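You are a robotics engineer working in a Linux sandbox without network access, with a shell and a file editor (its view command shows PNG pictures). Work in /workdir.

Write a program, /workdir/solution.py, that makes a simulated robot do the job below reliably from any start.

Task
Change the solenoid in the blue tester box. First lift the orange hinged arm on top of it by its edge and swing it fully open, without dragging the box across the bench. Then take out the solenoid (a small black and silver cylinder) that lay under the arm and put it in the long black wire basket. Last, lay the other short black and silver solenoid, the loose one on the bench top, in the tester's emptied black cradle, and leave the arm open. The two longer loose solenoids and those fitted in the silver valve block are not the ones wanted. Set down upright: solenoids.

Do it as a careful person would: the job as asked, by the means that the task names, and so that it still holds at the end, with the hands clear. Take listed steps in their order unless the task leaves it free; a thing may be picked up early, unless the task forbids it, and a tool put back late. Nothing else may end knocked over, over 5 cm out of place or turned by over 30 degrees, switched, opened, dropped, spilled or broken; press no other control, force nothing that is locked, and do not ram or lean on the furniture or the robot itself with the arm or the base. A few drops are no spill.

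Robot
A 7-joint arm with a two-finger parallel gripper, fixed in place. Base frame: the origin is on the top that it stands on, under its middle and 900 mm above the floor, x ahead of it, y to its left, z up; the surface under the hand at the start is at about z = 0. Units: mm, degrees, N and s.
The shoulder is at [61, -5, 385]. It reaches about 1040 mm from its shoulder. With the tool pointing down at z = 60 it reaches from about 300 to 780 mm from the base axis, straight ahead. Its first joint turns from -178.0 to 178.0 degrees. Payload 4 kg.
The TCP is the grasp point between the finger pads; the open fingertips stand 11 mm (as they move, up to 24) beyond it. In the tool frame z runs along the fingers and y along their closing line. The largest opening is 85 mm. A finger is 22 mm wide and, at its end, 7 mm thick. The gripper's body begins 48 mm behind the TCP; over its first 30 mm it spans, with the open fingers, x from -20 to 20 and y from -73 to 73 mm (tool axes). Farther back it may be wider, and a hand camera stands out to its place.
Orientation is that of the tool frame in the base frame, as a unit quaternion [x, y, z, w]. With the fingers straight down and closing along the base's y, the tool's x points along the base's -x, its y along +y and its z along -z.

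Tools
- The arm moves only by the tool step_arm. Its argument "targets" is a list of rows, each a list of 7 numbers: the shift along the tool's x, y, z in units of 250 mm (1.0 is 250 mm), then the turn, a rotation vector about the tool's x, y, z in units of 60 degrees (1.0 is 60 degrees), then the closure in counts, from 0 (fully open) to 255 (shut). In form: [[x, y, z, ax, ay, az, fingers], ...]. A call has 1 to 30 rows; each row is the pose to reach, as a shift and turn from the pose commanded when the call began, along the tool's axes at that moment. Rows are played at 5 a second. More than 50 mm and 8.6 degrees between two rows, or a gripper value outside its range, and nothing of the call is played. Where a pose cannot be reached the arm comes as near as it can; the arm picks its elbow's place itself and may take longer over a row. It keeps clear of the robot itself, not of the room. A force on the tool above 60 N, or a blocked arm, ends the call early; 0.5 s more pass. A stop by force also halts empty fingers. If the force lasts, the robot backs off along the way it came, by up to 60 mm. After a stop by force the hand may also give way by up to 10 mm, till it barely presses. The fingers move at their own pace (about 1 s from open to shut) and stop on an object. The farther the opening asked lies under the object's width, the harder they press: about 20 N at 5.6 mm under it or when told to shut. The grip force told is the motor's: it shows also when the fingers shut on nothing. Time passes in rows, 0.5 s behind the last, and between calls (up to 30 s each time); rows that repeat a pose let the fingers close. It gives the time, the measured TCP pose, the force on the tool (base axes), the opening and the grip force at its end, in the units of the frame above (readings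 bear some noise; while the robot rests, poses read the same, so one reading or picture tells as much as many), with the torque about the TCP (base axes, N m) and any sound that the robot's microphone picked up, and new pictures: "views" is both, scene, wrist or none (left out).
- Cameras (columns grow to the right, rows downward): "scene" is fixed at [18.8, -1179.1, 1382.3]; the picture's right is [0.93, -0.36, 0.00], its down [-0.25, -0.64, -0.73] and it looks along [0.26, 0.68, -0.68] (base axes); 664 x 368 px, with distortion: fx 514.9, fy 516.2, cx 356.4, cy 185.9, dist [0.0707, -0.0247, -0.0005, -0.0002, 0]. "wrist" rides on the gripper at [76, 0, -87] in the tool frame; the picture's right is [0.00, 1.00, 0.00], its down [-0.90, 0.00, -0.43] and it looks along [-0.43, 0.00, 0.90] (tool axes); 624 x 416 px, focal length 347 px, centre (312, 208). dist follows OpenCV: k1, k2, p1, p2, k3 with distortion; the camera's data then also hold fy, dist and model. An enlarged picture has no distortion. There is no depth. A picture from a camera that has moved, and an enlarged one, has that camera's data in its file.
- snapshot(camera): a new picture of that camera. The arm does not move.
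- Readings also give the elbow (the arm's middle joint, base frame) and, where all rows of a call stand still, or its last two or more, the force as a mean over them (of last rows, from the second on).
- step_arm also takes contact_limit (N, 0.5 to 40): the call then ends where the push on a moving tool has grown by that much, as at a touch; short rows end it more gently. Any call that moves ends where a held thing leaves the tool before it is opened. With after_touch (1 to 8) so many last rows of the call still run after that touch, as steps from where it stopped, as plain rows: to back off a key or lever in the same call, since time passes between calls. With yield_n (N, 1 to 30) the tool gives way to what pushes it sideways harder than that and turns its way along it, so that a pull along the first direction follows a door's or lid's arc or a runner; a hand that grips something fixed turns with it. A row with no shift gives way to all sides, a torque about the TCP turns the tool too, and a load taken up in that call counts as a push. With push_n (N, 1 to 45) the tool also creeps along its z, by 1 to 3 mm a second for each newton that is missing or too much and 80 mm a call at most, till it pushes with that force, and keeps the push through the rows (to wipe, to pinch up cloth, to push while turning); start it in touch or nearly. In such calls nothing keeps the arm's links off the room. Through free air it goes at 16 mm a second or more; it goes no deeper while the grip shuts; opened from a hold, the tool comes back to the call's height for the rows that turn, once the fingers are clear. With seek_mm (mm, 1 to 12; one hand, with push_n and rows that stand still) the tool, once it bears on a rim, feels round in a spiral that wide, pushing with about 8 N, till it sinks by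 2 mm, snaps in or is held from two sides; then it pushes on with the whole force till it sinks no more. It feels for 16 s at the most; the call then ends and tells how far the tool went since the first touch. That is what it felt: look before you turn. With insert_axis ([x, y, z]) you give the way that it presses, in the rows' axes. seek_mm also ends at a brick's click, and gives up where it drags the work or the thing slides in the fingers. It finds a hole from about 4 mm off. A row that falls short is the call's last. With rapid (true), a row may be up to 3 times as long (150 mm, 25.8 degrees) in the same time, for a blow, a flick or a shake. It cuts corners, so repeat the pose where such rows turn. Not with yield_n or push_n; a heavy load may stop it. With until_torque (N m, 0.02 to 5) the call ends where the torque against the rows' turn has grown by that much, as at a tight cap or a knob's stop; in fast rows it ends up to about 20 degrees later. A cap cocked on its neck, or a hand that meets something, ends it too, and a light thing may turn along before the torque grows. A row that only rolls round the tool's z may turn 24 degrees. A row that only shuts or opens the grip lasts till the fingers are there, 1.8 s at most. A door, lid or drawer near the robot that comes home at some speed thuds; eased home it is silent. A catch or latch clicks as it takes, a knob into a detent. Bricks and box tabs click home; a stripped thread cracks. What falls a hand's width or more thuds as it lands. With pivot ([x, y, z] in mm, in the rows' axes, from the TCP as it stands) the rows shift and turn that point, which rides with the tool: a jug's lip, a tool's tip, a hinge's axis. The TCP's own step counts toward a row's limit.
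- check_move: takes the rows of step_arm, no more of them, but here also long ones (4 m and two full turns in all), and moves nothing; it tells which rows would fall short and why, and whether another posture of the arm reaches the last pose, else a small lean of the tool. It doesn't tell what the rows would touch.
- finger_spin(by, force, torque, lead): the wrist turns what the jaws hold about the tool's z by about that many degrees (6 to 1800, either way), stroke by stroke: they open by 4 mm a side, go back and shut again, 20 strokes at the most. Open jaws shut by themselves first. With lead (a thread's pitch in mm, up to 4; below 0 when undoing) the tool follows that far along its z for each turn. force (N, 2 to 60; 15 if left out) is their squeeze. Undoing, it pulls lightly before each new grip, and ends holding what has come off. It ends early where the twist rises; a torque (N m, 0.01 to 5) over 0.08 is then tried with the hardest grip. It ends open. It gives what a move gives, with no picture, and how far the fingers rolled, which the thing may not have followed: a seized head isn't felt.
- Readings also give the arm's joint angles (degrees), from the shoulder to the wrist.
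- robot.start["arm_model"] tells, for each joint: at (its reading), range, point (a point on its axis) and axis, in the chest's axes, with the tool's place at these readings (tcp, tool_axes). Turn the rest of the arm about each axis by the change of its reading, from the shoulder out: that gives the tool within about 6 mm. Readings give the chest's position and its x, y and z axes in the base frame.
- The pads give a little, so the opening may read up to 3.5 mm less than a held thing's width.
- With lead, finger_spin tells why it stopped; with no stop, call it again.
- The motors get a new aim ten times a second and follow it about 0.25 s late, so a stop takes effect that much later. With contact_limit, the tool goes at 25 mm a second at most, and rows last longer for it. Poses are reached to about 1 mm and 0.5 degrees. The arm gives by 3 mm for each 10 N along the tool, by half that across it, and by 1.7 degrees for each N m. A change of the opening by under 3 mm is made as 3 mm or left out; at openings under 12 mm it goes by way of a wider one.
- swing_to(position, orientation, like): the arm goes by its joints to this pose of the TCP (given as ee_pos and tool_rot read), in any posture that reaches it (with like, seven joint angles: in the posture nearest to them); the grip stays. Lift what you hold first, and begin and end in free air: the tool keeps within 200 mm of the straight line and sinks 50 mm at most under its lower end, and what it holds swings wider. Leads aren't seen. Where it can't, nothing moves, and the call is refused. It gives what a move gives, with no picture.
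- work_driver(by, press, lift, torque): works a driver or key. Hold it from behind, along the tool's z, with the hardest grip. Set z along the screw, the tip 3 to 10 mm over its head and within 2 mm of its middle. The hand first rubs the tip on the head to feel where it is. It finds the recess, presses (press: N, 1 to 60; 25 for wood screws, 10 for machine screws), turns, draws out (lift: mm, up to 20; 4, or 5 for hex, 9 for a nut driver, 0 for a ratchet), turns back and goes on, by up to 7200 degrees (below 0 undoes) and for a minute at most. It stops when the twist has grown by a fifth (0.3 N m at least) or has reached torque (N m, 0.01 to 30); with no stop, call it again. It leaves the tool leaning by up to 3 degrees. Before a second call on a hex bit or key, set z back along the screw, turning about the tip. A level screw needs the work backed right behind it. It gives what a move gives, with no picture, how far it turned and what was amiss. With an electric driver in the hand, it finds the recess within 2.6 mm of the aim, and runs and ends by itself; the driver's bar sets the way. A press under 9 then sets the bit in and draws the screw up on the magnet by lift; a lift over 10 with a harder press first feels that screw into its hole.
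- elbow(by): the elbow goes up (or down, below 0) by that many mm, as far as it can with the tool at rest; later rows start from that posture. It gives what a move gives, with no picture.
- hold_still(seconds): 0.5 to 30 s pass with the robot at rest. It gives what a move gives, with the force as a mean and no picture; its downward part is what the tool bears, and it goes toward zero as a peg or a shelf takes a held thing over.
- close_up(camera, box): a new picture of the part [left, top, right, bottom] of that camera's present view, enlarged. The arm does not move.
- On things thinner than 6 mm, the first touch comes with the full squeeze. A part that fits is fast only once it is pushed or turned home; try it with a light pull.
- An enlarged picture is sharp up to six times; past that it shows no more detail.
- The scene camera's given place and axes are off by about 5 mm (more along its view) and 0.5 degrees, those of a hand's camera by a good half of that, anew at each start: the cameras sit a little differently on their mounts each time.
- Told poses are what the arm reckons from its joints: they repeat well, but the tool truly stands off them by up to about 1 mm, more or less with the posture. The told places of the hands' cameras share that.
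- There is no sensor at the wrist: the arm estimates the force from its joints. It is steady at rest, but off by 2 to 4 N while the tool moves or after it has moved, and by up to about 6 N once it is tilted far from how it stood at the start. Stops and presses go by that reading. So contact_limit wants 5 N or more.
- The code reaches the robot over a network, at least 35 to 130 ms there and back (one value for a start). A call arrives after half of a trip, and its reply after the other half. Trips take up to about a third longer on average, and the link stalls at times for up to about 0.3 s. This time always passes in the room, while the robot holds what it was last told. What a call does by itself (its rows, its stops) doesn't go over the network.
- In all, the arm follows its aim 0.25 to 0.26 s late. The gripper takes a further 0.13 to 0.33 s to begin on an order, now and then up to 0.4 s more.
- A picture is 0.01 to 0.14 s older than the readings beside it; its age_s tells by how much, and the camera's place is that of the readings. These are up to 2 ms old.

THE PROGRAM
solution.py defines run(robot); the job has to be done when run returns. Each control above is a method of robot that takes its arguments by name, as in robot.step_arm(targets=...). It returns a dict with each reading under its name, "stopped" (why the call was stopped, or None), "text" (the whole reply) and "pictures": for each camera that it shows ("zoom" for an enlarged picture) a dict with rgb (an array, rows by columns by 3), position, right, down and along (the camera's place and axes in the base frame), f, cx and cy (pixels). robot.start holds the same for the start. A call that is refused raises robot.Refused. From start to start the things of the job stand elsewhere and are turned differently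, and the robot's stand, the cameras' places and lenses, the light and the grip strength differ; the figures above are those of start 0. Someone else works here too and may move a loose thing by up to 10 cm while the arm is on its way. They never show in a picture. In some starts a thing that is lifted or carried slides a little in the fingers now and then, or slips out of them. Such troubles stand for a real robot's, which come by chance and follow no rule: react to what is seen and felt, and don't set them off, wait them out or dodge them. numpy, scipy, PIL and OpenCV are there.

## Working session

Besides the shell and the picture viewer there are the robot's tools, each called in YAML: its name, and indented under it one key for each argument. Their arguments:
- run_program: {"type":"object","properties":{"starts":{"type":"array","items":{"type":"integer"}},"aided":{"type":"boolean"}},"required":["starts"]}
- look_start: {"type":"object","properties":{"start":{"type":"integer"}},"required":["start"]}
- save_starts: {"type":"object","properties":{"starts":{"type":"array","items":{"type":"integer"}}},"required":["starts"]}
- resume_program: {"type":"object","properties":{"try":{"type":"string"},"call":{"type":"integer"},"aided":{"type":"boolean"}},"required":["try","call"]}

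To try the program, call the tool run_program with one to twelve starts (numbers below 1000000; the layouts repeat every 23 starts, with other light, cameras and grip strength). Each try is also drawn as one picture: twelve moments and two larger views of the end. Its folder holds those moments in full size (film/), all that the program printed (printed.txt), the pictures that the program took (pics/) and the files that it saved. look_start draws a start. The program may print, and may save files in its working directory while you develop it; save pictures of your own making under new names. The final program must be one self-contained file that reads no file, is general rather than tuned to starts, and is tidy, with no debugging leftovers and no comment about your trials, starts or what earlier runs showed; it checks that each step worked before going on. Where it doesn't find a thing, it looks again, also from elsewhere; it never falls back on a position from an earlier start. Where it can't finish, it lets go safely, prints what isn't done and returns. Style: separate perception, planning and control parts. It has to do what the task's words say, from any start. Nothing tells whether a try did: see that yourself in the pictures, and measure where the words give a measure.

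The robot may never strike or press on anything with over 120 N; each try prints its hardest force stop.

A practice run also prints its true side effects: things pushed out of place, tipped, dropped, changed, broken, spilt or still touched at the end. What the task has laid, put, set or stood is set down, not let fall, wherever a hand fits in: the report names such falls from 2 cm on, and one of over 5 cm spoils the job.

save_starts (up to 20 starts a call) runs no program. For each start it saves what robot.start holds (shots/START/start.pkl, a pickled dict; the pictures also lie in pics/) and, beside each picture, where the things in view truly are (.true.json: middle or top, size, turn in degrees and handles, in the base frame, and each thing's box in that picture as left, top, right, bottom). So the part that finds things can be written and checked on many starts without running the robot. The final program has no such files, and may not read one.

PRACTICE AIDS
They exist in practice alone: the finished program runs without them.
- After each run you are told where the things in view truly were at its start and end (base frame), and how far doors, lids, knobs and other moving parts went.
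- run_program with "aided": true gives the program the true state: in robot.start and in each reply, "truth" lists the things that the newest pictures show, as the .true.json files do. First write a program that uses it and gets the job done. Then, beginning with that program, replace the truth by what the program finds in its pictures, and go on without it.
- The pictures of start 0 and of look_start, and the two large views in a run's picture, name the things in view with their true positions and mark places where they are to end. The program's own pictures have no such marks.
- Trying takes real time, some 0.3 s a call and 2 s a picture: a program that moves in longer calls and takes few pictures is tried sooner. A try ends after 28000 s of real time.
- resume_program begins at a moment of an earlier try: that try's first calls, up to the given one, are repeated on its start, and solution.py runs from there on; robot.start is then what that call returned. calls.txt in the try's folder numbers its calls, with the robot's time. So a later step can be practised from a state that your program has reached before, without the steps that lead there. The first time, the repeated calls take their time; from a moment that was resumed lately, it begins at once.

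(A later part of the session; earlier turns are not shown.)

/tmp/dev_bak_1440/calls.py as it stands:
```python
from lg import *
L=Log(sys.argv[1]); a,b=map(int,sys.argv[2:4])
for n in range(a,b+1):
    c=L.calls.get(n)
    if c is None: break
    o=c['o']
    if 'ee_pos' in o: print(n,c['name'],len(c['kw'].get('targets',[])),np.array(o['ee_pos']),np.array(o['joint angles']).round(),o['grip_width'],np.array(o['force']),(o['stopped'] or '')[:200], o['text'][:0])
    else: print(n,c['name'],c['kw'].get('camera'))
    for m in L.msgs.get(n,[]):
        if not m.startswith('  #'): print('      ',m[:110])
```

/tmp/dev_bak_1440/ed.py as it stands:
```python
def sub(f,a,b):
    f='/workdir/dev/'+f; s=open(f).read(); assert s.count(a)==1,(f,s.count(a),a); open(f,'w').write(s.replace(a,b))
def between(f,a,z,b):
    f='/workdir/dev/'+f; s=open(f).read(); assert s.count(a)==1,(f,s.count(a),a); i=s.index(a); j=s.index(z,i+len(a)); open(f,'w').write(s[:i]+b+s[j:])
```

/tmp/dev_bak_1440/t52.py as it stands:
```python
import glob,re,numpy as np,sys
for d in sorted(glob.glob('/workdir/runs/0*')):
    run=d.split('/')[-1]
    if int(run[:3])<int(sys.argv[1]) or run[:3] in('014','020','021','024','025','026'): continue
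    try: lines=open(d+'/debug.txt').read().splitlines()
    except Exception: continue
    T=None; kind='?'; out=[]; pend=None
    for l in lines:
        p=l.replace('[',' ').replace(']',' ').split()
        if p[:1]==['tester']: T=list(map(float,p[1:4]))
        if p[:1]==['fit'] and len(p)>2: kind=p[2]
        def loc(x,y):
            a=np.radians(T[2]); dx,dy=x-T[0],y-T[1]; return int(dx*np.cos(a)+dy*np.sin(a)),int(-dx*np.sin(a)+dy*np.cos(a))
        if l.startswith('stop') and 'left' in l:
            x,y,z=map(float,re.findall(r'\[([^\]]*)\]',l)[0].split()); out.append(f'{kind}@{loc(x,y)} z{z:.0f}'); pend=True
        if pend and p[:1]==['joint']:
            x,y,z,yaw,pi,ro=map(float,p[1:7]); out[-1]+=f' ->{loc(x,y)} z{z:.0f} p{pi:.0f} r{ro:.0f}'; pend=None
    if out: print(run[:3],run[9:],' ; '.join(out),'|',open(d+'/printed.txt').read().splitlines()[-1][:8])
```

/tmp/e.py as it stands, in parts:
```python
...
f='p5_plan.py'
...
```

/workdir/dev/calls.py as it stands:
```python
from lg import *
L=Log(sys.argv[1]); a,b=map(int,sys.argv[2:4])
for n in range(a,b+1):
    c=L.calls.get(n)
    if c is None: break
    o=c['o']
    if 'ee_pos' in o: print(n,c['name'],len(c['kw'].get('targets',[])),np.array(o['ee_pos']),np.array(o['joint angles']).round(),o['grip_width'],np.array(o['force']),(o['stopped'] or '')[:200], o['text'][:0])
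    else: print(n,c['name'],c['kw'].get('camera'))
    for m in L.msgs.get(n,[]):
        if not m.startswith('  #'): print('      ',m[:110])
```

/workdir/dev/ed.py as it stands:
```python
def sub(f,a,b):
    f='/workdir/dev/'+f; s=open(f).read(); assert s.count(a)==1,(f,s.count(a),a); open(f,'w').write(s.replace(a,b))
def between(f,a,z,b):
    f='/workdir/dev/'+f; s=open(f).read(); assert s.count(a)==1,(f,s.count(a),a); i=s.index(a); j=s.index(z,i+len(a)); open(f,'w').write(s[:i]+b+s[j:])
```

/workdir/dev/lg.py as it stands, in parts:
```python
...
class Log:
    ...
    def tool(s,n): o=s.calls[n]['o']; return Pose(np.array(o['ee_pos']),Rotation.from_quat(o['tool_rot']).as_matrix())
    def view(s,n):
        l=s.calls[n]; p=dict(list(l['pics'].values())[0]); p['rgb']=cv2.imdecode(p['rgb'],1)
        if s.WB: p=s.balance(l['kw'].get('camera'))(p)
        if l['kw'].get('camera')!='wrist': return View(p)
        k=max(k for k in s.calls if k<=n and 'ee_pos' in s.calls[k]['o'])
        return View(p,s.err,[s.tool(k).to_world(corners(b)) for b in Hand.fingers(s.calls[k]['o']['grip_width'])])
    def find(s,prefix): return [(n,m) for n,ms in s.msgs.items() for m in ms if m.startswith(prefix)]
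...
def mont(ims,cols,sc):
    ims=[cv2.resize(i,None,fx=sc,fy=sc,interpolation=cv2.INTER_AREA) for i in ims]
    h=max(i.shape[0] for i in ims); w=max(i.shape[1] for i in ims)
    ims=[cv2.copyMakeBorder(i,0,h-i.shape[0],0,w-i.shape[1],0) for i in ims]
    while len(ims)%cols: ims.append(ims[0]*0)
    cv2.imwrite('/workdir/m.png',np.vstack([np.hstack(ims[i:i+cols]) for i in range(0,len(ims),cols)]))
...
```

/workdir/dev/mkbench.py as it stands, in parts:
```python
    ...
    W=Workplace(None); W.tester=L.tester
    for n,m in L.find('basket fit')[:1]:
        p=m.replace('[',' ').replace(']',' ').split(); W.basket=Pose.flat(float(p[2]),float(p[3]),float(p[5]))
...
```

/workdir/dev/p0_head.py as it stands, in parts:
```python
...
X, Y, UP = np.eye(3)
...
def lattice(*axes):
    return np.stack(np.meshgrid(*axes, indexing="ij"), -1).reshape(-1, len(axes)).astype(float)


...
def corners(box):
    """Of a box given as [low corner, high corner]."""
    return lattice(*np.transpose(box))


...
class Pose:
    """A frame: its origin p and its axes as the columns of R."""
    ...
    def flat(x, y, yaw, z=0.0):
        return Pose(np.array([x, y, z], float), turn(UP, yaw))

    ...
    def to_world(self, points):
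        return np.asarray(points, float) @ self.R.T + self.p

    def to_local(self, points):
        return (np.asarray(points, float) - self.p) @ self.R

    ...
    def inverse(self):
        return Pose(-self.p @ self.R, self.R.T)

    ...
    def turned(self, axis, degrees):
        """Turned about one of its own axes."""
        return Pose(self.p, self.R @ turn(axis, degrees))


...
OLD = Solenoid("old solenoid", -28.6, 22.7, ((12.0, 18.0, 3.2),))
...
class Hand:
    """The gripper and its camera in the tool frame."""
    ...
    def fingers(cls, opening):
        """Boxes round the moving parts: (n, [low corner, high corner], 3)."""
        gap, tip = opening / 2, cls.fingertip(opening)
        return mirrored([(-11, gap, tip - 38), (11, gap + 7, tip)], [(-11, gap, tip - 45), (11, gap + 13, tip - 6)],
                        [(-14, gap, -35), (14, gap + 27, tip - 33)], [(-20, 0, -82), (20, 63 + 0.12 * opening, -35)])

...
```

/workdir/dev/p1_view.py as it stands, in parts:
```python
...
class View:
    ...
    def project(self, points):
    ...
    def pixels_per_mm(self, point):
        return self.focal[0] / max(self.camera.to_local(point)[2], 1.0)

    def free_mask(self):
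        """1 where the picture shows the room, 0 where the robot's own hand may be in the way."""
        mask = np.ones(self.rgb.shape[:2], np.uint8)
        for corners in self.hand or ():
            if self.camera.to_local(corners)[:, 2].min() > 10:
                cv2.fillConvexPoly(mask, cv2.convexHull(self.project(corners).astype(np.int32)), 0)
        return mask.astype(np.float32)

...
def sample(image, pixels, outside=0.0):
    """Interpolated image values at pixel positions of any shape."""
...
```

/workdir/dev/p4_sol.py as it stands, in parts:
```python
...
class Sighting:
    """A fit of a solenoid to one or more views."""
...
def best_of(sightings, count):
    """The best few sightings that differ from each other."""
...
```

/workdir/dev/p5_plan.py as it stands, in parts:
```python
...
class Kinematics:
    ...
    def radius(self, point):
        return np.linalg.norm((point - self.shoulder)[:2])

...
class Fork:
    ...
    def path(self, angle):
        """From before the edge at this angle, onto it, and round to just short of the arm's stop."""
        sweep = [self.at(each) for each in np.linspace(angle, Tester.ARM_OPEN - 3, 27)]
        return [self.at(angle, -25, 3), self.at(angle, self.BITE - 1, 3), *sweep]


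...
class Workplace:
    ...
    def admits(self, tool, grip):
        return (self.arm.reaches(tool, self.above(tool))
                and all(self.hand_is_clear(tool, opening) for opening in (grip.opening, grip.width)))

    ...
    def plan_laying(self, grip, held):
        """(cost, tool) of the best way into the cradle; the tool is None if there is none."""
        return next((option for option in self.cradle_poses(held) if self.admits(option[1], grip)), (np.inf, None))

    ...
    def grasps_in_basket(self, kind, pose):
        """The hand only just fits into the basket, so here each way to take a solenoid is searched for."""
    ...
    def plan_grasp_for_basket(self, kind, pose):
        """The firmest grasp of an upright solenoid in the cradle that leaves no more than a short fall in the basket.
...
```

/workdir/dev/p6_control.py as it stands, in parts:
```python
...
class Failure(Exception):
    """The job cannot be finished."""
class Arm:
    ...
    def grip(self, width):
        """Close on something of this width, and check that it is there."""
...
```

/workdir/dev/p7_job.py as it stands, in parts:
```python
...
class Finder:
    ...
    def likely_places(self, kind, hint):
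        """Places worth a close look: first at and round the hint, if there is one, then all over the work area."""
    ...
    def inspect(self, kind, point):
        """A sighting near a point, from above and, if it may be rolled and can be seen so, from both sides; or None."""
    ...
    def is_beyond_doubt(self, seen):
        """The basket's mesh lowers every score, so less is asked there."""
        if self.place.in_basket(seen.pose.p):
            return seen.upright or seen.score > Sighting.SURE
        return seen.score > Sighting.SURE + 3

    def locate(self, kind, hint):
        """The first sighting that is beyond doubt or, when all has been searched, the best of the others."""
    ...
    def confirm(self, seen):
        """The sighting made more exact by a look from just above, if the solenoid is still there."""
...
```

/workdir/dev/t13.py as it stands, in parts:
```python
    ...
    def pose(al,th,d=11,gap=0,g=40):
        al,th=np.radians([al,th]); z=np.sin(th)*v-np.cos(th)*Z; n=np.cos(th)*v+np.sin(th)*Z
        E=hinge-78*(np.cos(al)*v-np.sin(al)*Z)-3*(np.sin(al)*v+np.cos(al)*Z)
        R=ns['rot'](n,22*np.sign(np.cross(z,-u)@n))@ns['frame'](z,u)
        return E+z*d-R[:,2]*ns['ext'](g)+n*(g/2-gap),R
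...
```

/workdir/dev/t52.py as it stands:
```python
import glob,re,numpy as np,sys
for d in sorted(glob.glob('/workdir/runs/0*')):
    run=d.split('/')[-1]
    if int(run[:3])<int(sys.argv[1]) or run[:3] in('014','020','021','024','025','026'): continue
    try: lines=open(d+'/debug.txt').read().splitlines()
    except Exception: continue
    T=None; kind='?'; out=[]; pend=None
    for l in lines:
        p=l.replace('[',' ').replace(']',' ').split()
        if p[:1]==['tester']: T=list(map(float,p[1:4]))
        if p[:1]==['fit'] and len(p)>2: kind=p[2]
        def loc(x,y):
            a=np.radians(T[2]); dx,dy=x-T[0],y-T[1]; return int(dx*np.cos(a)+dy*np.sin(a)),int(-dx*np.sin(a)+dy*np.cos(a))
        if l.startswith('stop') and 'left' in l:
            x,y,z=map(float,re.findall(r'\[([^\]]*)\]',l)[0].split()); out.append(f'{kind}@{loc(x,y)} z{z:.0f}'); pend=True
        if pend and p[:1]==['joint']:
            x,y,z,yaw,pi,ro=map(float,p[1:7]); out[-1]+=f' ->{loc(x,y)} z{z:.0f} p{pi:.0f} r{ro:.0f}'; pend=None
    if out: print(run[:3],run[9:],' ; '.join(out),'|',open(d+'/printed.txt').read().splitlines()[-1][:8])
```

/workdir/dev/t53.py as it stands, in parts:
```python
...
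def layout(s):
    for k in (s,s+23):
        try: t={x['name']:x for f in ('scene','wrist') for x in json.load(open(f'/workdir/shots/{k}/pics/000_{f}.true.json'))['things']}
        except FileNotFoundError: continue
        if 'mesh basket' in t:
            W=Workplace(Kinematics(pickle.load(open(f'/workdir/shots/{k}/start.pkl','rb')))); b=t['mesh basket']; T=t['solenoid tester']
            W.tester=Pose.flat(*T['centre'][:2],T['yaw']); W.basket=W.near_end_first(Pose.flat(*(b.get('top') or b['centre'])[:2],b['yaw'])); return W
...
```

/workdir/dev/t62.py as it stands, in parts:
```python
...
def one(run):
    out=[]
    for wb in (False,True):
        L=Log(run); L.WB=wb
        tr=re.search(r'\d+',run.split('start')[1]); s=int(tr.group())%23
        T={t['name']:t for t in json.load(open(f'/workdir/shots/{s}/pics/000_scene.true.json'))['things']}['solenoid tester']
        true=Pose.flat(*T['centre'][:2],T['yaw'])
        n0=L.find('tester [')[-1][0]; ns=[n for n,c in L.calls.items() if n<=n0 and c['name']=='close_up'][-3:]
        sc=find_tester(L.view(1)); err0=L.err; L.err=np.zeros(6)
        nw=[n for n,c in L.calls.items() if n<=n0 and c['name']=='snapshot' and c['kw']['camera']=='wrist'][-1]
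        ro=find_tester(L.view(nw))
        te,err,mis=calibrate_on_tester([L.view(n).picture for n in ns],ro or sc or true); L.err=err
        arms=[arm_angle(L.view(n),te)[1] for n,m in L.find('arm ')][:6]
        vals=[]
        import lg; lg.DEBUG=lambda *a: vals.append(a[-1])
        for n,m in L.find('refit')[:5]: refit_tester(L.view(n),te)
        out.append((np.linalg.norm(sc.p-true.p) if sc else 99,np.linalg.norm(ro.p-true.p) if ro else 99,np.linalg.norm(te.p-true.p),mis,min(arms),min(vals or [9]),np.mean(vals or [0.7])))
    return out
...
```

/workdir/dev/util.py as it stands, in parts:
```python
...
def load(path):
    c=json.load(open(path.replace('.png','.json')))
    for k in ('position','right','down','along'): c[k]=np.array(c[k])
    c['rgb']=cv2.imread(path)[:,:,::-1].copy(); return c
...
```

```bash
cd /workdir/dev; python calls.py 030_start155 44 600 | grep -E 'close_up|fit |grip|grasp|SETB|confirm|joint|sides|stop|step_arm' | awk '/close_up/{n=$1; next} /step_arm/{last=$0; next} /fit /{ if ($NF>23.5 || (index($0,"[83")||index($0,"[84")) ) print n,$0; next} {print last; print}' | cut -c1-130 | head -70; grep -n -i -E "tipped|side effects" ../runs/030_start155/*.txt | head -3; python lg.py 3 0.7 030_start155:45,48,49,50
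```

```text
56        fit wrist old 50 [831.2 -52.6 20.4] -135.9 -10.5 164.4 17.7
78        fit wrist old 50 [833.3 -56.1 17.3] -131.3 -10.8 96.5 17.2
94        fit wrist old 50 [834.1 140.5 19.1] -40.7 14.4 -146.7 17.2
103        fit scene old 24 [327.7 -235.4 12.7] -26.7 -1.04 1.24 38.5
113        fit wrist old 24 [617.8 181.3 19.6] -42.2 11.1 151.3 24.2
122        fit scene old 24 [328.0 -235.3 12.7] -26.7 -1.10 0.84 37.9
131        fit wrist old 24 [330.6 -242.8 12.4] -25.0 -0.78 -0.85 38.7
141        fit scene old 24 [327.8 -235.3 12.5] -26.7 -1.00 0.58 37.1
161        fit scene old 24 [327.8 -235.2 12.5] -26.7 -1.02 0.83 39.4
163        fit scene old 24 [204.4 457.7 30.6] 84.9 -56.7 -168.2 24.2
175        fit wrist old 24 [681.0 14.1 14.7] -44.8 -1.70 119.9 25.8
182        fit scene old 24 [327.7 -235.4 12.6] -26.5 -1.19 0.95 37.7
186        fit scene old 24 [201.1 417.1 15.5] 148.2 -6.59 100.7 24.5
187        fit scene old 24 [684.4 -464.3 17.5] 118.6 -7.26 -133.1 29.4
191        fit wrist old 35 [680.3 -491.4 13.2] -147.9 18.4 86.1 28.8
205        fit scene old 24 [327.8 -235.5 12.8] -26.7 -1.03 0.39 39.2
208        fit scene old 24 [684.4 -464.2 17.5] 118.9 -7.04 -133.2 28.5
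215        fit wrist old 35 [680.3 -491.3 13.2] -148.2 18.3 86.6 28.7
214 step_arm 2 [ 660.2 -446.2  250.3] [-29.  58.  24.  46. -23.  64.  10.] 85.2 [ 0.8 -0.7  0.3]  
       grasp 280.7 35.2 [8.1 -18.3 -18.6]
219 step_arm 14 [ 679.5 -482.3   92.7] [-35.  73.  21.  42. -35.  51.  -3.] 49.2 [ 0.3 -1.   2.2]  
       confirm [682.5 -491.9 9.2] -151.4 17.9 70.5 26.9
219 step_arm 14 [ 679.5 -482.3   92.7] [-35.  73.  21.  42. -35.  51.  -3.] 49.2 [ 0.3 -1.   2.2]  
         joint [682.1 -490.9 6.0] -149.7 17.8 71.9 23.4
222 step_arm 13 [ 681.5 -483.    41.7] [-36.  78.  19.  40. -36.  49.   1.] 49.2 [0.7 0.2 1.1] stopped in row 12: the force on the
       stop stopped in row 12: the force on the tool changed by as much  [681.5 -483.0 41.7] [0.7 0.2 1.1]
223 step_arm 6 [ 681.6 -482.9   91.6] [-36.  73.  19.  41. -34.  52.  -1.] 49.2 [ 0.5 -0.6 -0.1]  
       SETBACK the fingers met something beside the old solenoid
228        fit wrist old 35 [652.6 -477.9 12.5] -141.8 6.12 -94.7 27.8
230 step_arm 5 [ 601.4 -412.8  250.2] [-39.  61.  -5.  35.   4.  84. 164.] 85.2 [-0.6 -1.4  0.6]  
       sides 1 [647.8 -477.5 -1.6] -142.0 -1.23 -97.9 22.1
240        fit wrist old 50 [653.9 -476.6 12.3] -142.6 1.66 -95.3 25.3
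241        fit wrist old 50 [625.1 -500.4 14.8] -131.8 -5.66 -74.7 24.1
242        fit wrist old 50 [654.3 -516.8 12.7] -130.9 1.70 83.0 23.9
243        fit wrist old 50 [654.5 -476.2 12.2] -142.2 0.84 -94.7 27.8
245        fit wrist old 50 [645.3 -531.6 13.0] -130.9 -1.98 84.0 27.5
251        fit wrist old 35 [652.0 -478.2 12.3] -141.9 2.86 -91.3 29.4
253 step_arm 5 [ 601.1 -412.7  250.4] [-39.  61.  -7.  35.   6.  84. 163.] 85.2 [-0.6 -0.8  0. ]  
       sides 1 [650.8 -476.8 -4.4] -140.7 2.26 -104.7 20.1
257        fit wrist old 35 [633.1 -551.2 12.7] -123.1 -1.59 84.5 23.7
261        fit scene old 24 [837.2 32.7 19.8] 138.7 -0.48 -160.7 19.9
268        fit wrist old 50 [671.4 -460.7 12.4] 38.1 3.12 89.0 23.8
275        fit wrist old 50 [463.3 -685.1 19.0] 42.9 32.7 157.9 27.6
277        fit wrist old 50 [480.3 -702.2 18.7] 42.8 32.4 -168.9 27.3
284        fit wrist old 35 [471.3 -709.2 19.4] 45.4 0.43 150.9 24.4
286        fit wrist old 35 [478.7 -722.7 19.9] 44.9 3.89 160.5 25.5
288        fit scene old 24 [327.9 -235.3 12.6] -26.7 -1.10 0.52 39.3
291        fit scene old 24 [426.2 127.0 12.6] 124.8 6.73 -56.9 24.6
306        fit wrist old 24 [445.7 158.2 12.4] 47.9 4.20 57.4 24.5
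309        fit scene old 24 [327.8 -235.5 12.8] -26.7 -1.09 0.40 37.7
315        fit scene old 24 [683.7 -463.8 17.8] 118.5 -7.64 -133.6 29.4
317        fit wrist old 35 [680.0 -490.1 13.2] -149.0 21.0 86.0 28.9
321        fit wrist old 24 [330.5 -242.4 12.2] -24.9 -0.44 -0.80 37.9
330        fit scene old 24 [327.9 -235.3 12.6] -26.7 -1.10 0.49 39.2
350        fit scene old 24 [327.8 -235.3 12.5] -26.7 -1.03 0.14 39.4
364        fit wrist old 24 [684.1 10.7 15.1] -45.7 -2.34 121.0 25.3
368        fit wrist old 24 [186.3 404.8 18.4] -48.4 23.0 144.1 24.9
372        fit scene old 24 [327.7 -235.3 12.7] -26.5 -1.21 1.22 37.7
374        fit scene old 24 [685.7 -462.1 15.0] 117.9 -6.10 -117.5 28.4
380        fit wrist old 35 [679.2 -491.4 13.1] -148.8 15.9 77.3 26.9
395        fit scene old 24 [327.8 -235.5 12.8] -26.6 -1.12 0.40 39.4
397        fit scene old 24 [686.0 -461.9 14.9] 118.0 -5.80 -118.0 28.0
403        fit wrist old 35 [679.2 -491.7 13.7] -148.5 -3.41 79.0 26.4
402 step_arm 16 [ 661.9 -444.3  250.9] [-32.  58.  15.  44. -14.  63.   6.] 85.2 [-1.  -0.4 -0.2]  
       grasp 301.6 35.2 [2.9 -22.5 157.8]
408 step_arm 14 [ 679.7 -478.3   91.8] [-44.  70. -14.  51.  15.  38. 151.] 49.2 [ 0.  -0.7  0.7]  
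       confirm [679.1 -491.4 10.5] -152.7 17.8 88.3 23.7
408 step_arm 14 [ 679.7 -478.3   91.8] [-44.  70. -14.  51.  15.  38. 151.] 49.2 [ 0.  -0.7  0.7]  
         joint [679.8 -490.2 11.2] -149.0 20.0 86.5 25.4
412 step_arm 8 [ 678.9 -477.4   41.2] [-44.  74. -13.  51.  16.  33. 150.] 25.2 [ 0.  -2.1  1.6]  
```

View /workdir/runs/030_start155/film.png

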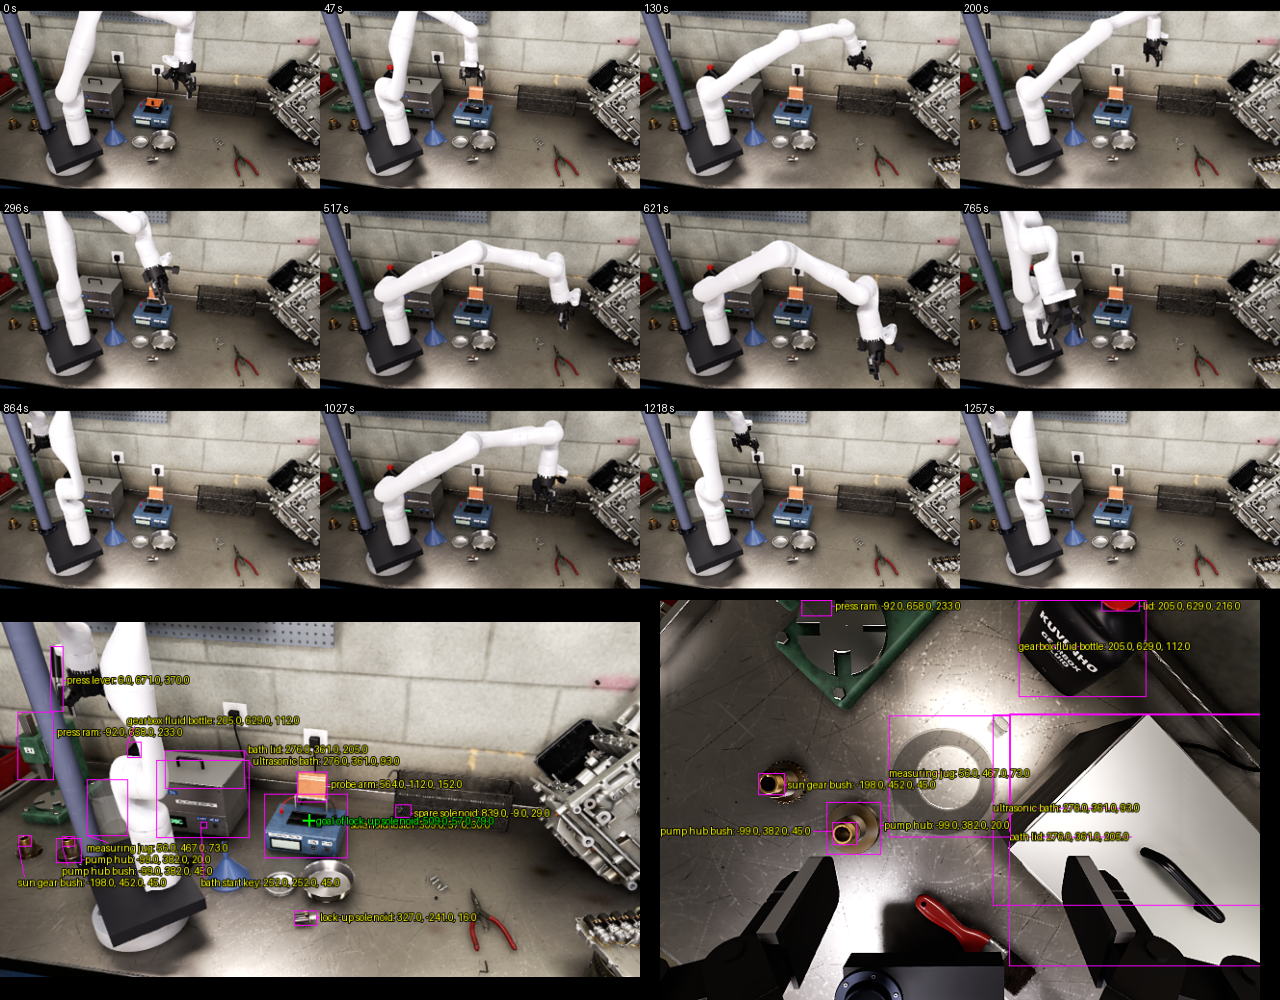

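```bash
cd /workdir/dev; cat > t63.py <<'E'
from lg import *
L=Log('030_start155'); P=np.array([839,-9,29.]); ims=[]
for n,c in L.calls.items():
    if c['name'] in('close_up','snapshot') and n>44 and n<110:
        v=L.view(n); u=v.project(P); s=v.pixels_per_mm(P)
        if s>1.0 and (u>30).all() and (u<v.size-30).all():
            r=int(55*s); im=cv2.getRectSubPix(np.ascontiguousarray(v.rgb[:,:,::-1]),(2*r,2*r),tuple(map(float,u))); im=cv2.resize(im,(300,300)); im=np.clip(255*(im/255.)**0.6,0,255).astype(np.uint8)
            cv2.putText(im,f'{n} {s:.1f}',(4,22),0,.7,(0,255,255),2); ims.append(im)
mont(ims[:8],4,1); b=L.find('basket fit')[-1][1]; print(b); print(Pose.flat(969,-99,-46).to_local(P))
E
python t63.py; python t52.py 19 | cut -c1-330
```

```text
basket fit [971.5 -99.5 0.0] 134.6 1.06 0.94
[-155.  -31.   29.]
022 116 old@(10, -3) z179 ->(21, -4) z98 p7 r-83 ; new@(130, -540) z74 ->(115, -536) z12 p-0 r0 ; new@(141, -218) z249 ->(283, -331) z12 p-0 r108 | Done: th
022 122 old@(308, 64) z142 ->(353, 77) z16 p-1 r1 ; old@(335, 72) z98 ->(49, -491) z11 p-1 r-0 | Not done
022 126 new@(238, -220) z251 ->(266, -267) z12 p1 r-0 ; new@(264, -267) z191 ->(295, -363) z12 p0 r-0 | Done: th
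022 130 old@(10, -5) z174 ->(19, -1) z91 p-1 r-60 ; old@(3, -4) z178 ->(22, 0) z91 p-1 r-30 ; new@(7, -521) z62 ->(8, -518) z12 p-0 r0 | Done: th
023 133 old@(11, -7) z170 ->(17, 1) z91 p-0 r-60 ; old@(1, -6) z173 ->(-3, -2) z91 p-0 r-0 ; old@(318, 159) z152 ->(91, -443) z12 p-1 r-0 ; new@(90, -440) z227 ->(88, -446) z12 p0 r-0 | Not done
023 134 old@(10, -11) z166 ->(14, 0) z92 p-1 r-30 | Done: th
023 137 old@(10, -8) z178 ->(70, -3) z88 p11 r-89 ; new@(23, -299) z248 ->(23, -350) z12 p-1 r-112 ; new@(53, -232) z232 | Not done
023 138 new@(192, -339) z193 ->(178, -328) z12 p0 r-0 | Done: th
023 139 old@(33, 17) z250 ->(-36, 0) z91 p-0 r-59 ; old@(-32, -7) z155 ->(-38, -1) z91 p-0 r-59 ; new@(131, -539) z183 ->(192, -515) z12 p-0 r1 | Done: th
027 145 old@(293, 51) z206 ->(-45, -487) z12 p-1 r-0 ; new@(-42, -490) z62 ->(-47, -487) z12 p-1 r-0 ; new@(-43, -492) z75 ->(-36, -484) z12 p-0 r-0 | Not done
027 146 new@(39, -312) z246 ->(18, -340) z11 p-1 r-110 | Done: th
027 149 old@(11, -7) z173 ->(21, 1) z91 p-1 r-60 | Done: th
028 10 old@(7, -8) z155 ->(0, 1) z91 p-1 r-30 ; old@(0, 0) z154 ->(-1, 0) z92 p-0 r0 ; old@(300, 128) z126 | Done: th
028 12 old@(283, 69) z178 ; old@(281, 74) z104 | Not done
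030 155 old@(335, 221) z241 ->(508, -267) z6 p18 r72 | Not done
030 158 old@(8, 0) z156 ->(-28, -11) z100 p-22 r60 ; old@(282, 63) z117 ->(0, -3) z92 p-0 r6 ; new@(213, -236) z250 ->(239, -207) z12 p0 r-111 ; new@(235, -205) z249 ->(176, -85) z12 p-0 r108 ; new@(180, -82) z176 ->(253, -10) z12 p0 r30 | Done: th
030 160 old@(11, -7) z178 ->(19, -2) z91 p-2 r-59 ; old@(16, 0) z225 ->(-32, 0) z91 p-2 r-59 ; old@(291, 12) z203 ->(-6, -352) z10 p-1 r-0 ; new@(-12, -295) z248 ->(32, -285) z12 p-1 r90 ; new@(37, -189) z224 ->(-67, -101) z13 p-1 r110 ; new@(-63, -107) z78 ->(-26, -95) z30 p-89 r15 | Done: th
```

View /workdir/m.png

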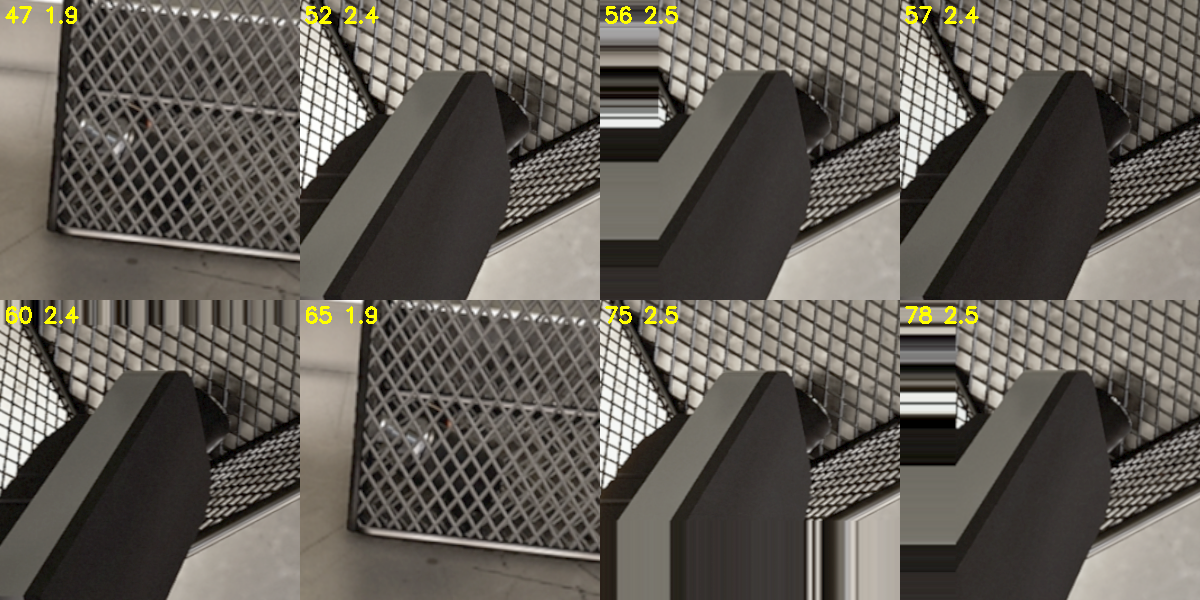

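```bash
cd /workdir/dev; export OMP_NUM_THREADS=1 OPENBLAS_NUM_THREADS=1; cat t53.py | head -40; cat > t64.py <<'E'
from lg import *
import os
for d in sorted(glob.glob('/workdir/runs/027_*'))+sorted(glob.glob('/workdir/runs/030_*')):
    L=Log(os.path.basename(d)); f=L.find('basket fit')
    if not f: continue
    n,m=f[-1]; p=m.replace('[',' ').replace(']',' ').split(); B=Pose.flat(float(p[2]),float(p[3]),float(p[5]))
    if B.R[:,0]@B.p<0: B=B.turned(UP,180)
    v=L.view(n); k=max(k for k in L.calls if k<=n and 'ee_pos' in L.calls[k]['o']); out=[]
    pts=lattice(np.arange(-170,171,5),np.arange(-40,41,5),[16]); 
    for op in (85,50,14):
        v.hand=[L.tool(k).to_world(corners(b)) for b in Hand.fingers(op)]
        hid=sample(v.free_mask(),v.project(B.to_world(pts)))<0.5
        out.append(f'{op}: {hid.mean():.2f} x {pts[hid,0].min() if hid.any() else 0:.0f}..{pts[hid,0].max() if hid.any() else 0:.0f}')
    print(L.name,int(L.name.split('start')[1])%23,*out,sep=' | ')
E
python t64.py; for r in 023_start133 027_start145 022_start122; do echo == $r; grep -E 'fit wrist old|grasp|SETB|basket fit' ../runs/$r/debug.txt | awk '!/fit wrist/ || $NF>26' | tail -7; done
```

```text
from lg import *
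import multiprocessing as mp
def layout(s):
    for k in (s,s+23):
        try: t={x['name']:x for f in ('scene','wrist') for x in json.load(open(f'/workdir/shots/{k}/pics/000_{f}.true.json'))['things']}
        except FileNotFoundError: continue
        if 'mesh basket' in t:
            W=Workplace(Kinematics(pickle.load(open(f'/workdir/shots/{k}/start.pkl','rb')))); b=t['mesh basket']; T=t['solenoid tester']
            W.tester=Pose.flat(*T['centre'][:2],T['yaw']); W.basket=W.near_end_first(Pose.flat(*(b.get('top') or b['centre'])[:2],b['yaw'])); return W
def press(W,pose,margin=3.0):
    loc=W.basket.inverse()*pose; level=loc.turned(X,-roll_of(loc)); th=np.radians(np.clip(-roll_of(pose),-60,60)); way=-12*th
    end=lattice(np.linspace(-11,11,9),(-7,7),[Hand.fingertip(0)]); boxes=Hand.boxes(0); best=(-1e9,None)
    for side in (90,-90):
        def score(rows):
            R=Rotation.from_euler('ZYX',rows[:,:3],degrees=True).as_matrix()@pointing_down(side); ex=[]
            for share,off in ((0,-.5),(1,.5)):
                axis=level.to_world([-20,share*way,0]); p=axis+level.R[:,1]*(off*way+rows[:,3:])-R[:,:,2]*Hand.fingertip(0)
                q=(p[:,None]+end@R.transpose(0,2,1)-axis)@level.R
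                p[:,2]+=np.where(np.abs(q[...,1])<12,np.sqrt(np.maximum(144-q[...,1]**2,0))-q[...,2],-99).max(1)
                ex+=[lift_over_rim(p,R,boxes,margin),W.overreach(p,R)]
            ex=np.max(ex+[np.abs(rows[:,1])-40,np.abs(rows[:,2])-30,np.abs(rows[:,3])-4],0)
            return -np.maximum(ex,0)*10-0.02*np.abs(rows[:,1:3]).sum(1)
        for st in ((0,-10,-12,0),(0,-10,12,0)):
            row,v=evolve(score,st,(8,8,8,2),12,100)
            if v>best[0]: best=(v,side,row)
    return best
def one(a):
    s,seed=a; W=layout(s)
    if W is None: return None
    r=np.random.default_rng(seed+100*s); x,y=r.uniform(-140,10),r.uniform(-28,28); yaw=r.normal(0,18)+180*r.integers(2); roll=r.choice([30,30,30,60,60,110])*r.choice([-1,1])
    pose=W.basket*Pose.flat(x,y,yaw,16.3).turned(X,roll)
    g=W.plan_grasp_for_cradle(OLD,pose,[]) is not None
    return s,x,y,roll,g,press(W,pose)[0],press(W,pose,0.0)[0],W.arm.radius(pose.p)
if __name__=='__main__':
    with mp.Pool(2) as P: R=np.array([r for r in P.map(one,[(s,k) for s in range(23) for k in range(5)]) if r])
    pickle.dump(R,open('/tmp/t53.pkl','wb'))
    print(len(R),'grasp',R[:,4].mean().round(2),'press',(R[:,5]>-5).mean().round(2),'margin0',(R[:,6]>-5).mean().round(2),'either',((R[:,5]>-5)|(R[:,4]>0)).mean().round(2))
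    for lo,hi in ((600,760),(760,800),(800,840),(840,880),(880,1000)):
        m=(R[:,7]>=lo)&(R[:,7]<hi); print(lo,hi,m.sum(),R[m,4].mean().round(2),(R[m,5]>-5).mean().round(2),(R[m,6]>-5).mean().round(2))
    for ro in (30,60,110): m=np.abs(R[:,3])==ro; print(ro,m.sum(),R[m,4].mean().round(2),(R[m,5]>-5).mean().round(2),(R[m,6]>-5).mean().round(2))
027_start140 | 2 | 85: 0.02 x -170..-140 | 50: 0.02 x -130..-75 | 14: 0.00 x 0..0
027_start141 | 3 | 85: 0.03 x -170..-150 | 50: 0.05 x -155..-85 | 14: 0.01 x -75..-40
027_start142 | 4 | 85: 0.02 x -170..-130 | 50: 0.02 x -120..-70 | 14: 0.00 x 0..0
027_start143 | 5 | 85: 0.00 x -170..-170 | 50: 0.04 x -170..-100 | 14: 0.00 x -85..-60
027_start144 | 6 | 85: 0.00 x 0..0 | 50: 0.02 x -160..-110 | 14: 0.00 x 0..0
027_start145 | 7 | 85: 0.01 x -170..-155 | 50: 0.02 x -150..-95 | 14: 0.00 x 0..0
027_start146 | 8 | 85: 0.04 x -170..-140 | 50: 0.07 x -170..-80 | 14: 0.02 x -150..-30
027_start147 | 9 | 85: 0.01 x -170..-165 | 50: 0.05 x -170..-100 | 14: 0.01 x -90..-55
027_start148 | 10 | 85: 0.00 x 0..0 | 50: 0.00 x 0..0 | 14: 0.00 x 0..0
027_start149 | 11 | 85: 0.00 x 0..0 | 50: 0.00 x 0..0 | 14: 0.00 x 0..0
027_start150 | 12 | 85: 0.00 x 0..0 | 50: 0.09 x -170..-100 | 14: 0.04 x -100..-40
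027_start151 | 13 | 85: 0.01 x -170..-150 | 50: 0.00 x -130..-100 | 14: 0.00 x 0..0
030_start152 | 14 | 85: 0.00 x 0..0 | 50: 0.00 x 0..0 | 14: 0.00 x 0..0
030_start153 | 15 | 85: 0.00 x -170..-170 | 50: 0.00 x -115..-115 | 14: 0.00 x 0..0
030_start155 | 17 | 85: 0.02 x -170..-155 | 50: 0.03 x -145..-90 | 14: 0.00 x 0..0
030_start156 | 18 | 85: 0.01 x -170..-130 | 50: 0.00 x 0..0 | 14: 0.00 x 0..0
030_start157 | 19 | 85: 0.00 x 0..0 | 50: 0.00 x 0..0 | 14: 0.00 x 0..0
030_start158 | 20 | 85: 0.00 x 0..0 | 50: 0.00 x 80..100 | 14: 0.00 x 20..40
030_start159 | 21 | 85: 0.00 x -170..-165 | 50: 0.01 x -145..-105 | 14: 0.00 x 0..0
030_start160 | 22 | 85: 0.05 x -170..-140 | 50: 0.08 x -170..-75 | 14: 0.03 x -145..-25
030_start161 | 0 | 85: 0.00 x 0..0 | 50: 0.04 x -170..-110 | 14: 0.00 x -95..-65
030_start162 | 1 | 85: 0.02 x -170..-145 | 50: 0.02 x -130..-75 | 14: 0.00 x 0..0
030_start163 | 2 | 85: 0.04 x -170..-125 | 50: 0.03 x -120..-65 | 14: 0.00 x -50..-25
== 023_start133
fit wrist old 35 [539.0 22.0 91.2] -44.3 -0.40 -0.39 57.8
SETBACK the solenoid slipped out of the fingers
fit wrist old 35 [894.5 -88.9 16.6] -34.7 0.18 0.14 37.7
grasp inf None None
grasp 5.06 54.5 [-0.1 -0.1 27.4]
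SETBACK the solenoid slipped out of the fingers
grasp 5.12 54.5 [0.2 0.1 29.1]
== 027_start145
fit wrist old 35 [884.6 -111.1 16.8] -29.1 -0.57 -30.5 41.5
grasp inf None None
grasp 22.0 54.5 [12.0 9.0 -55.1]
SETBACK the solenoid slipped out of the fingers
grasp 22.1 54.5 [11.9 9.1 -54.2]
SETBACK the solenoid slipped out of the fingers
grasp 22.1 54.5 [12.2 8.7 -56.5]
== 022_start122
grasp 66.2 35.2 [-3.0 -9.8 -112.7]
SETBACK the solenoid slipped out of the fingers
fit wrist old 35 [849.9 -111.6 17.1] -26.0 -1.18 29.1 36.8
grasp inf None None
grasp 22.2 54.5 [12.1 8.9 -55.5]
SETBACK the new solenoid is no longer where it was
grasp 14.0 54.5 [-10.0 0.1 95.0]
```

```bash
cd /workdir/dev; export OMP_NUM_THREADS=1 OPENBLAS_NUM_THREADS=1; cat t54.py; cat > t65.py <<'E'
from t53 import *
for s,p,yaw,roll in ((7,(884.6,-111.1,16.8),-29.1,-30.5),(7,(849.9,-111.6,17.1),-26,29.1),(4,(842.1,-44.4,16.8),-36.7,35.5)):
    W=layout(s); pose=Pose.flat(*p[:2],yaw,p[2]).turned(X,roll); loc=W.basket.inverse()*pose
    gs=sorted(W.grasps_in_basket(OLD,pose),key=lambda o:o[0])
    print(s,loc.p,round(loc.yaw),round(W.arm.radius(pose.p)),[(round(c),g.grip.width,W.admits(g.tool,g.grip),round(W.plan_laying(g.grip,g.held)[0])) for c,g in gs])
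for s in range(23):
    W=layout(s)
    if W: g=W.plan_grasp_for_basket(OLD,W.tester*Pose.flat(11,0,0,91)); 
    if W and g: q=W.basket.inverse()*(g.set_down.path[-1]*g.held); print(s,g.grip.width,q.p,round(q.yaw),round(W.arm.radius(W.basket.to_world(q.p))),round(g.set_down.gap,1),round(g.set_down.pitch),round(g.set_down.lean))
E
python t65.py
```

```text
from t53 import *
def block(W,pose,tipmax):
    kind=OLD; grip=Grip.by_block(kind); roll=roll_of(pose); lowest=np.array((-12,-1,max(roll-42,-40),-5)); highest=np.array((12,tipmax,min(roll+42,40),5))
    for side in (1,-1):
        def score(rows):
            p,R=grip.tools(W.basket.inverse()*pose,side,rows)
            excess=np.maximum.reduce([W.lowest_in_basket(grip,p,R,Hand.boxes(grip.opening))-p[:,2],W.overreach(p,R),(lowest-rows).max(1),(rows-highest).max(1)])
            return -grip.misfit(rows.T)-60*np.maximum(excess,0)
        for start in (-15,15):
            row,value=evolve(score,(0,5,start,0),np.subtract(highest,lowest)/4,14,120)
            if value>-grip.misfit(row)-30: return True
    return False
def one(s):
    W=layout(s)
    if W is None: return []
    T=W.tester; g=W.plan_grasp_for_basket(OLD,T*Pose.flat(8,0,0,91)); home=W.basket.inverse()*g.set_down.path[-1]*g.held; out=[]
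    for k in range(4):
        r=np.random.default_rng(k+100*s); x,y=home.p[0]-15+r.normal(0,22),np.clip(home.p[1]+r.normal(0,10),-30,30); roll=30*r.choice([-1,1])
        pose=W.basket*Pose.flat(x,y,home.yaw+r.normal(0,10),16.3).turned(X,roll)
        out.append((s,W.plan_grasp_for_cradle(OLD,pose,[]) is not None,block(W,pose,14),press(W,pose)[0]>-5,wrap(home.yaw)))
    return out
if __name__=='__main__':
    with mp.Pool(2) as P: R=np.array(sum(P.map(one,range(23)),[]))
    print(len(R),'grasp',R[:,1].mean().round(2),'block',R[:,2].mean().round(2),'press',R[:,3].mean().round(2),'g|b',R[:,1:3].max(1).mean().round(2),'g|p',R[:,[1,3]].max(1).mean().round(2),R[::4,4])
7 [  0.2 -13.2  16.8] -4 832 []
7 [-31.  -28.4  17.1] -1 798 [(75, 35.2, True, 19), (75, 35.2, True, 20), (134, 10.0, True, 15), (134, 10.0, True, 15)]
4 [-94.8  16.4  16.8] -7 783 [(102, 10.0, True, 10), (102, 10.0, True, 10), (146, 10.0, True, 15), (147, 10.0, True, 14)]
0 51.3 [-59.1 -27.9  20.5] 0 681 4.0 0 -8
1 10.0 [-102.6   -2.2   16.5] 0 750 0.0 0 5
2 10.0 [-95.9  18.1  17.7] -2 796 0.0 2 16
3 10.0 [-79.1  14.5  22.3] -1 832 0.0 12 14
4 10.0 [-99.3   7.3  18.8] -1 775 0.0 5 9
5 10.0 [-109.    -0.3   16.5] 0 744 0.0 0 4
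7 51.3 [-74.6 -24.7  22.1] -2 757 1.1 9 -6
8 10.0 [-66.7  22.7  27. ] -2 880 0.0 24 14
9 10.0 [-100.9   18.6   17.9] -1 780 0.0 3 13
10 51.3 [-82.8 -21.   20.3] 1 722 3.7 0 -2
11 10.0 [-88.1   3.2  16.5] 0 780 0.0 0 11
12 51.3 [-80.  -24.8  20.3] 0 720 3.7 0 -2
13 10.0 [-95.3   6.5  20.1] 0 784 0.0 7 9
14 10.0 [-80.7   6.3  16.5] 0 802 0.0 0 14
15 10.0 [-89.7   0.4  16.6] 0 771 0.0 0 9
16 10.0 [-107.9   11.4   16.5] 0 773 0.0 0 11
17 10.0 [-66.7  22.7  27. ] -2 880 0.0 24 14
18 10.0 [-79.3  11.1  23.6] -6 842 0.0 15 12
19 10.0 [-66.3  16.9  16.6] 7 820 0.0 0 17
20 51.3 [-82.2 -25.3  18.2] 2 702 1.7 0 -7
22 10.0 [-96.4  14.2  17.9] -2 781 0.0 3 14
```

```bash
cd /workdir/dev; python - <<'E'
import pickle,numpy as np
np.set_printoptions(precision=2,suppress=True)
pos,neg=pickle.load(open('/tmp/bench.pkl','rb')); G=pickle.load(open('/tmp/gains.pkl','rb'))
A={t:np.array([r[:4] for r in pickle.load(open(f'/tmp/bench_{t}.pkl','rb'))]) for t in ('v2','wb')}
tol=np.array([8 if c['cam']=='wrist' else 22 for c in pos])
ok={t:(a[:len(pos),0]<tol)&(a[:len(pos),2]>26)&(a[:len(pos),1]<20) for t,a in A.items()}
for i in np.where(ok['v2']!=ok['wb'])[0]: c=pos[i]; print(c['run'],c['n'],c['cam'],c['kind'],c['basket'],c['t']['tilt'],A['v2'][i,:3],A['wb'][i,:3],G[c['run']].get(c['cam']))
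for i in np.where(A['wb'][len(pos):,2]>29)[0]: c=neg[i]; print('neg',c['run'],c['n'],c['cam'],c['kind'],A['wb'][len(pos)+i,2])
E
for d in ../runs/0{19,22,23,27,30}*; do grep -m1 '^fit wrist new 35' $d/debug.txt | awk '{print $NF}'; done | sort -n | tr '\n' ' '
```

```text
015_start0 93 wrist new False 60 [ 2.75 80.37 46.13] [ 3.76 14.31 43.47] [1.04 1.   1.01]
018_start3 97 wrist new False 108 [ 7.64  6.93 51.44] [ 8.83  4.76 51.25] [0.99 1.   1.01]
025_start9 51 wrist old False 132 [ 0.54 17.27 26.2 ] [47.5  19.14 26.4 ] [0.98 1.   1.02]
025_start9 380 wrist old False 108 [ 4.54 96.43 27.81] [ 4.72  9.24 37.16] [0.98 1.   1.02]
neg 025_start0 241 scene old 42.894537227163894
neg 025_start4 50 wrist old 29.626636624806135
neg 025_start9 291 wrist old 29.72977195244764
neg 025_start2 233 wrist old 29.834077802068457
neg 025_start0 175 scene old 42.9502163038047
neg 025_start12 449 wrist new 29.21737780580872
36.4 41.9 42.1 42.9 43.6 45.7 46.3 49.1 49.7 50.5 50.6 50.9 51.5 52.0 52.1 52.5 52.9 53.4 54.2 55.2 55.3 55.7 55.9 55.9 56.5 57.0 57.4 57.4 57.4 57.6 57.9 58.6 58.6 58.7 58.8 58.9 59.9 60.6 61.4 61.8 62.5 62.5 62.8 62.9 63.2 63.2 63.3 64.0 64.4 64.6 
```

```bash
cd /workdir/dev; python - <<'E'
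from ed import *
between('p7_job.py','    def locate(self, kind, hint):','    def confirm(self, seen):','''    def locate(self, kind, hint):
        """The first sighting that is beyond doubt or, when all has been searched, the best of the others.
        A weak one counts only near the hint, since other parts on the bench look much the same."""
        doubtful = []
        for point in self.likely_places(kind, hint):
            if all(np.linalg.norm((point - seen.pose.p)[:2]) > 15 for seen in doubtful):
                seen = self.inspect(kind, point)
                if seen is not None and self.is_beyond_doubt(seen):
                    return seen
                doubtful += filter(None, [seen])
        credible = [seen for seen in doubtful if seen.score > Sighting.SURE - 2
                    or hint is not None and np.linalg.norm((seen.pose.p - hint)[:2]) < 250]
        if not credible:
            raise Failure(f"the {kind.name} was not found")
        return best_of(credible, 1)[0]

''')
E
grep -l 'fit wrist new 35.* 36.4$' ../runs/0{19,22,23,27,30}*/debug.txt; python calls.py 030_start160 150 644 | grep -E 'grip|grasp|SETB|joint|sides|stop |cradle short|in hand|slid|rolled' | grep -v step_arm | cut -c1-120
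```

```text
../runs/022_start126/debug.txt
       sides 2 [403.9 164.2 12.2] 76.6 0.41 90.7 46.9
       grasp 164.9 54.5 [9.8 17.4 -30.5]
         joint [404.0 164.3 11.8] 76.4 -1.25 90.3 46.8
       stop stopped in row 5: the force on the tool changed by as much a [409.4 160.3 62.2] [1.8 -0.8 1.6]
       SETBACK the fingers met something beside the new solenoid
       sides 2 [404.0 164.1 12.7] 76.5 0.27 91.0 45.5
       grasp 171.9 54.5 [9.9 17.4 149.6]
         joint [403.9 164.3 12.3] 76.5 0.24 82.6 41.8
       stop stopped in row 6: the force on the tool changed by as much a [408.6 160.5 61.7] [2.6 0.5 3.3]
       SETBACK the fingers met something beside the new solenoid
       sides 2 [404.1 164.1 12.3] 76.4 -1.09 90.8 46.3
       grasp 267.1 36.9 [10.4 17.1 -28.2]
         joint [404.2 164.3 12.0] 76.7 -0.93 90.4 48.7
       grip 35.9 34.3
       stop stopped in row 21: the held thing left the tool; the command [408.3 260.5 223.9] [0.9 -0.2 0.2]
       SETBACK the solenoid slipped out of the fingers
       sides 2 [302.5 347.9 12.8] -164.1 -0.72 110.4 33.8
       sides 2 [302.5 347.9 12.8] -164.0 -0.80 111.7 30.7
       grasp 395.2 54.5 [3.8 -3.1 42.4]
       SETBACK the new solenoid is no longer where it was
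       sides 2 [302.7 347.7 12.6] -163.2 -2.50 109.7 33.1
       grasp 392.8 54.5 [4.9 -1.5 -135.9]
         joint [302.6 347.7 12.9] -163.4 -1.43 109.8 35.1
       grip 55.9 39.9
       stop stopped in row 7: the held thing left the tool; the commande [306.4 341.9 78.5] [1.2 1.0 0.8]
       SETBACK the solenoid slipped out of the fingers
       grasp 602.9 10.4 [7.0 -7.1 44.6]
         joint [344.0 354.0 29.6] -14.0 -89.1 15.2 34.7
       grip 10.4 40.0
       in hand [0.1 0.8 -0.7] [-0.9 -0.4 0.4] 24.3
          rolled 1.04 24.6
          slid [-0.9 0.4 -0.8]
       cradle short 1.57 -0.00 [3.6 1.6 1.2]
       grasp 5.28 54.5 [2.2 1.7 -141.8]
         joint [390.4 449.9 92.1] 0.37 0.04 0.54 61.9
       grip 54.3 34.2
```

save_starts:
  starts: [1020,1021,1022,1023,1024,1025,1026,1027,1028,1029,1030,1031,1032,1033,1034,1035,1036,1037,1038,1039]

```text
shots/1020: start.pkl, pics/000_scene.true.json, pics/000_wrist.true.json
shots/1021: start.pkl, pics/000_scene.true.json, pics/000_wrist.true.json
shots/1022: start.pkl, pics/000_scene.true.json, pics/000_wrist.true.json
shots/1023: start.pkl, pics/000_scene.true.json, pics/000_wrist.true.json
shots/1024: start.pkl, pics/000_scene.true.json, pics/000_wrist.true.json
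shots/1025: start.pkl, pics/000_scene.true.json, pics/000_wrist.true.json
shots/1026: start.pkl, pics/000_scene.true.json, pics/000_wrist.true.json
shots/1027: start.pkl, pics/000_scene.true.json, pics/000_wrist.true.json
shots/1028: start.pkl, pics/000_scene.true.json, pics/000_wrist.true.json
shots/1029: start.pkl, pics/000_scene.true.json, pics/000_wrist.true.json
shots/1030: start.pkl, pics/000_scene.true.json, pics/000_wrist.true.json
shots/1031: start.pkl, pics/000_scene.true.json, pics/000_wrist.true.json
shots/1032: start.pkl, pics/000_scene.true.json, pics/000_wrist.true.json
shots/1033: start.pkl, pics/000_scene.true.json, pics/000_wrist.true.json
shots/1034: start.pkl, pics/000_scene.true.json, pics/000_wrist.true.json
shots/1035: start.pkl, pics/000_scene.true.json, pics/000_wrist.true.json
shots/1036: start.pkl, pics/000_scene.true.json, pics/000_wrist.true.json
shots/1037: start.pkl, pics/000_scene.true.json, pics/000_wrist.true.json
shots/1038: start.pkl, pics/000_scene.true.json, pics/000_wrist.true.json
shots/1039: start.pkl, pics/000_scene.true.json, pics/000_wrist.true.json
```

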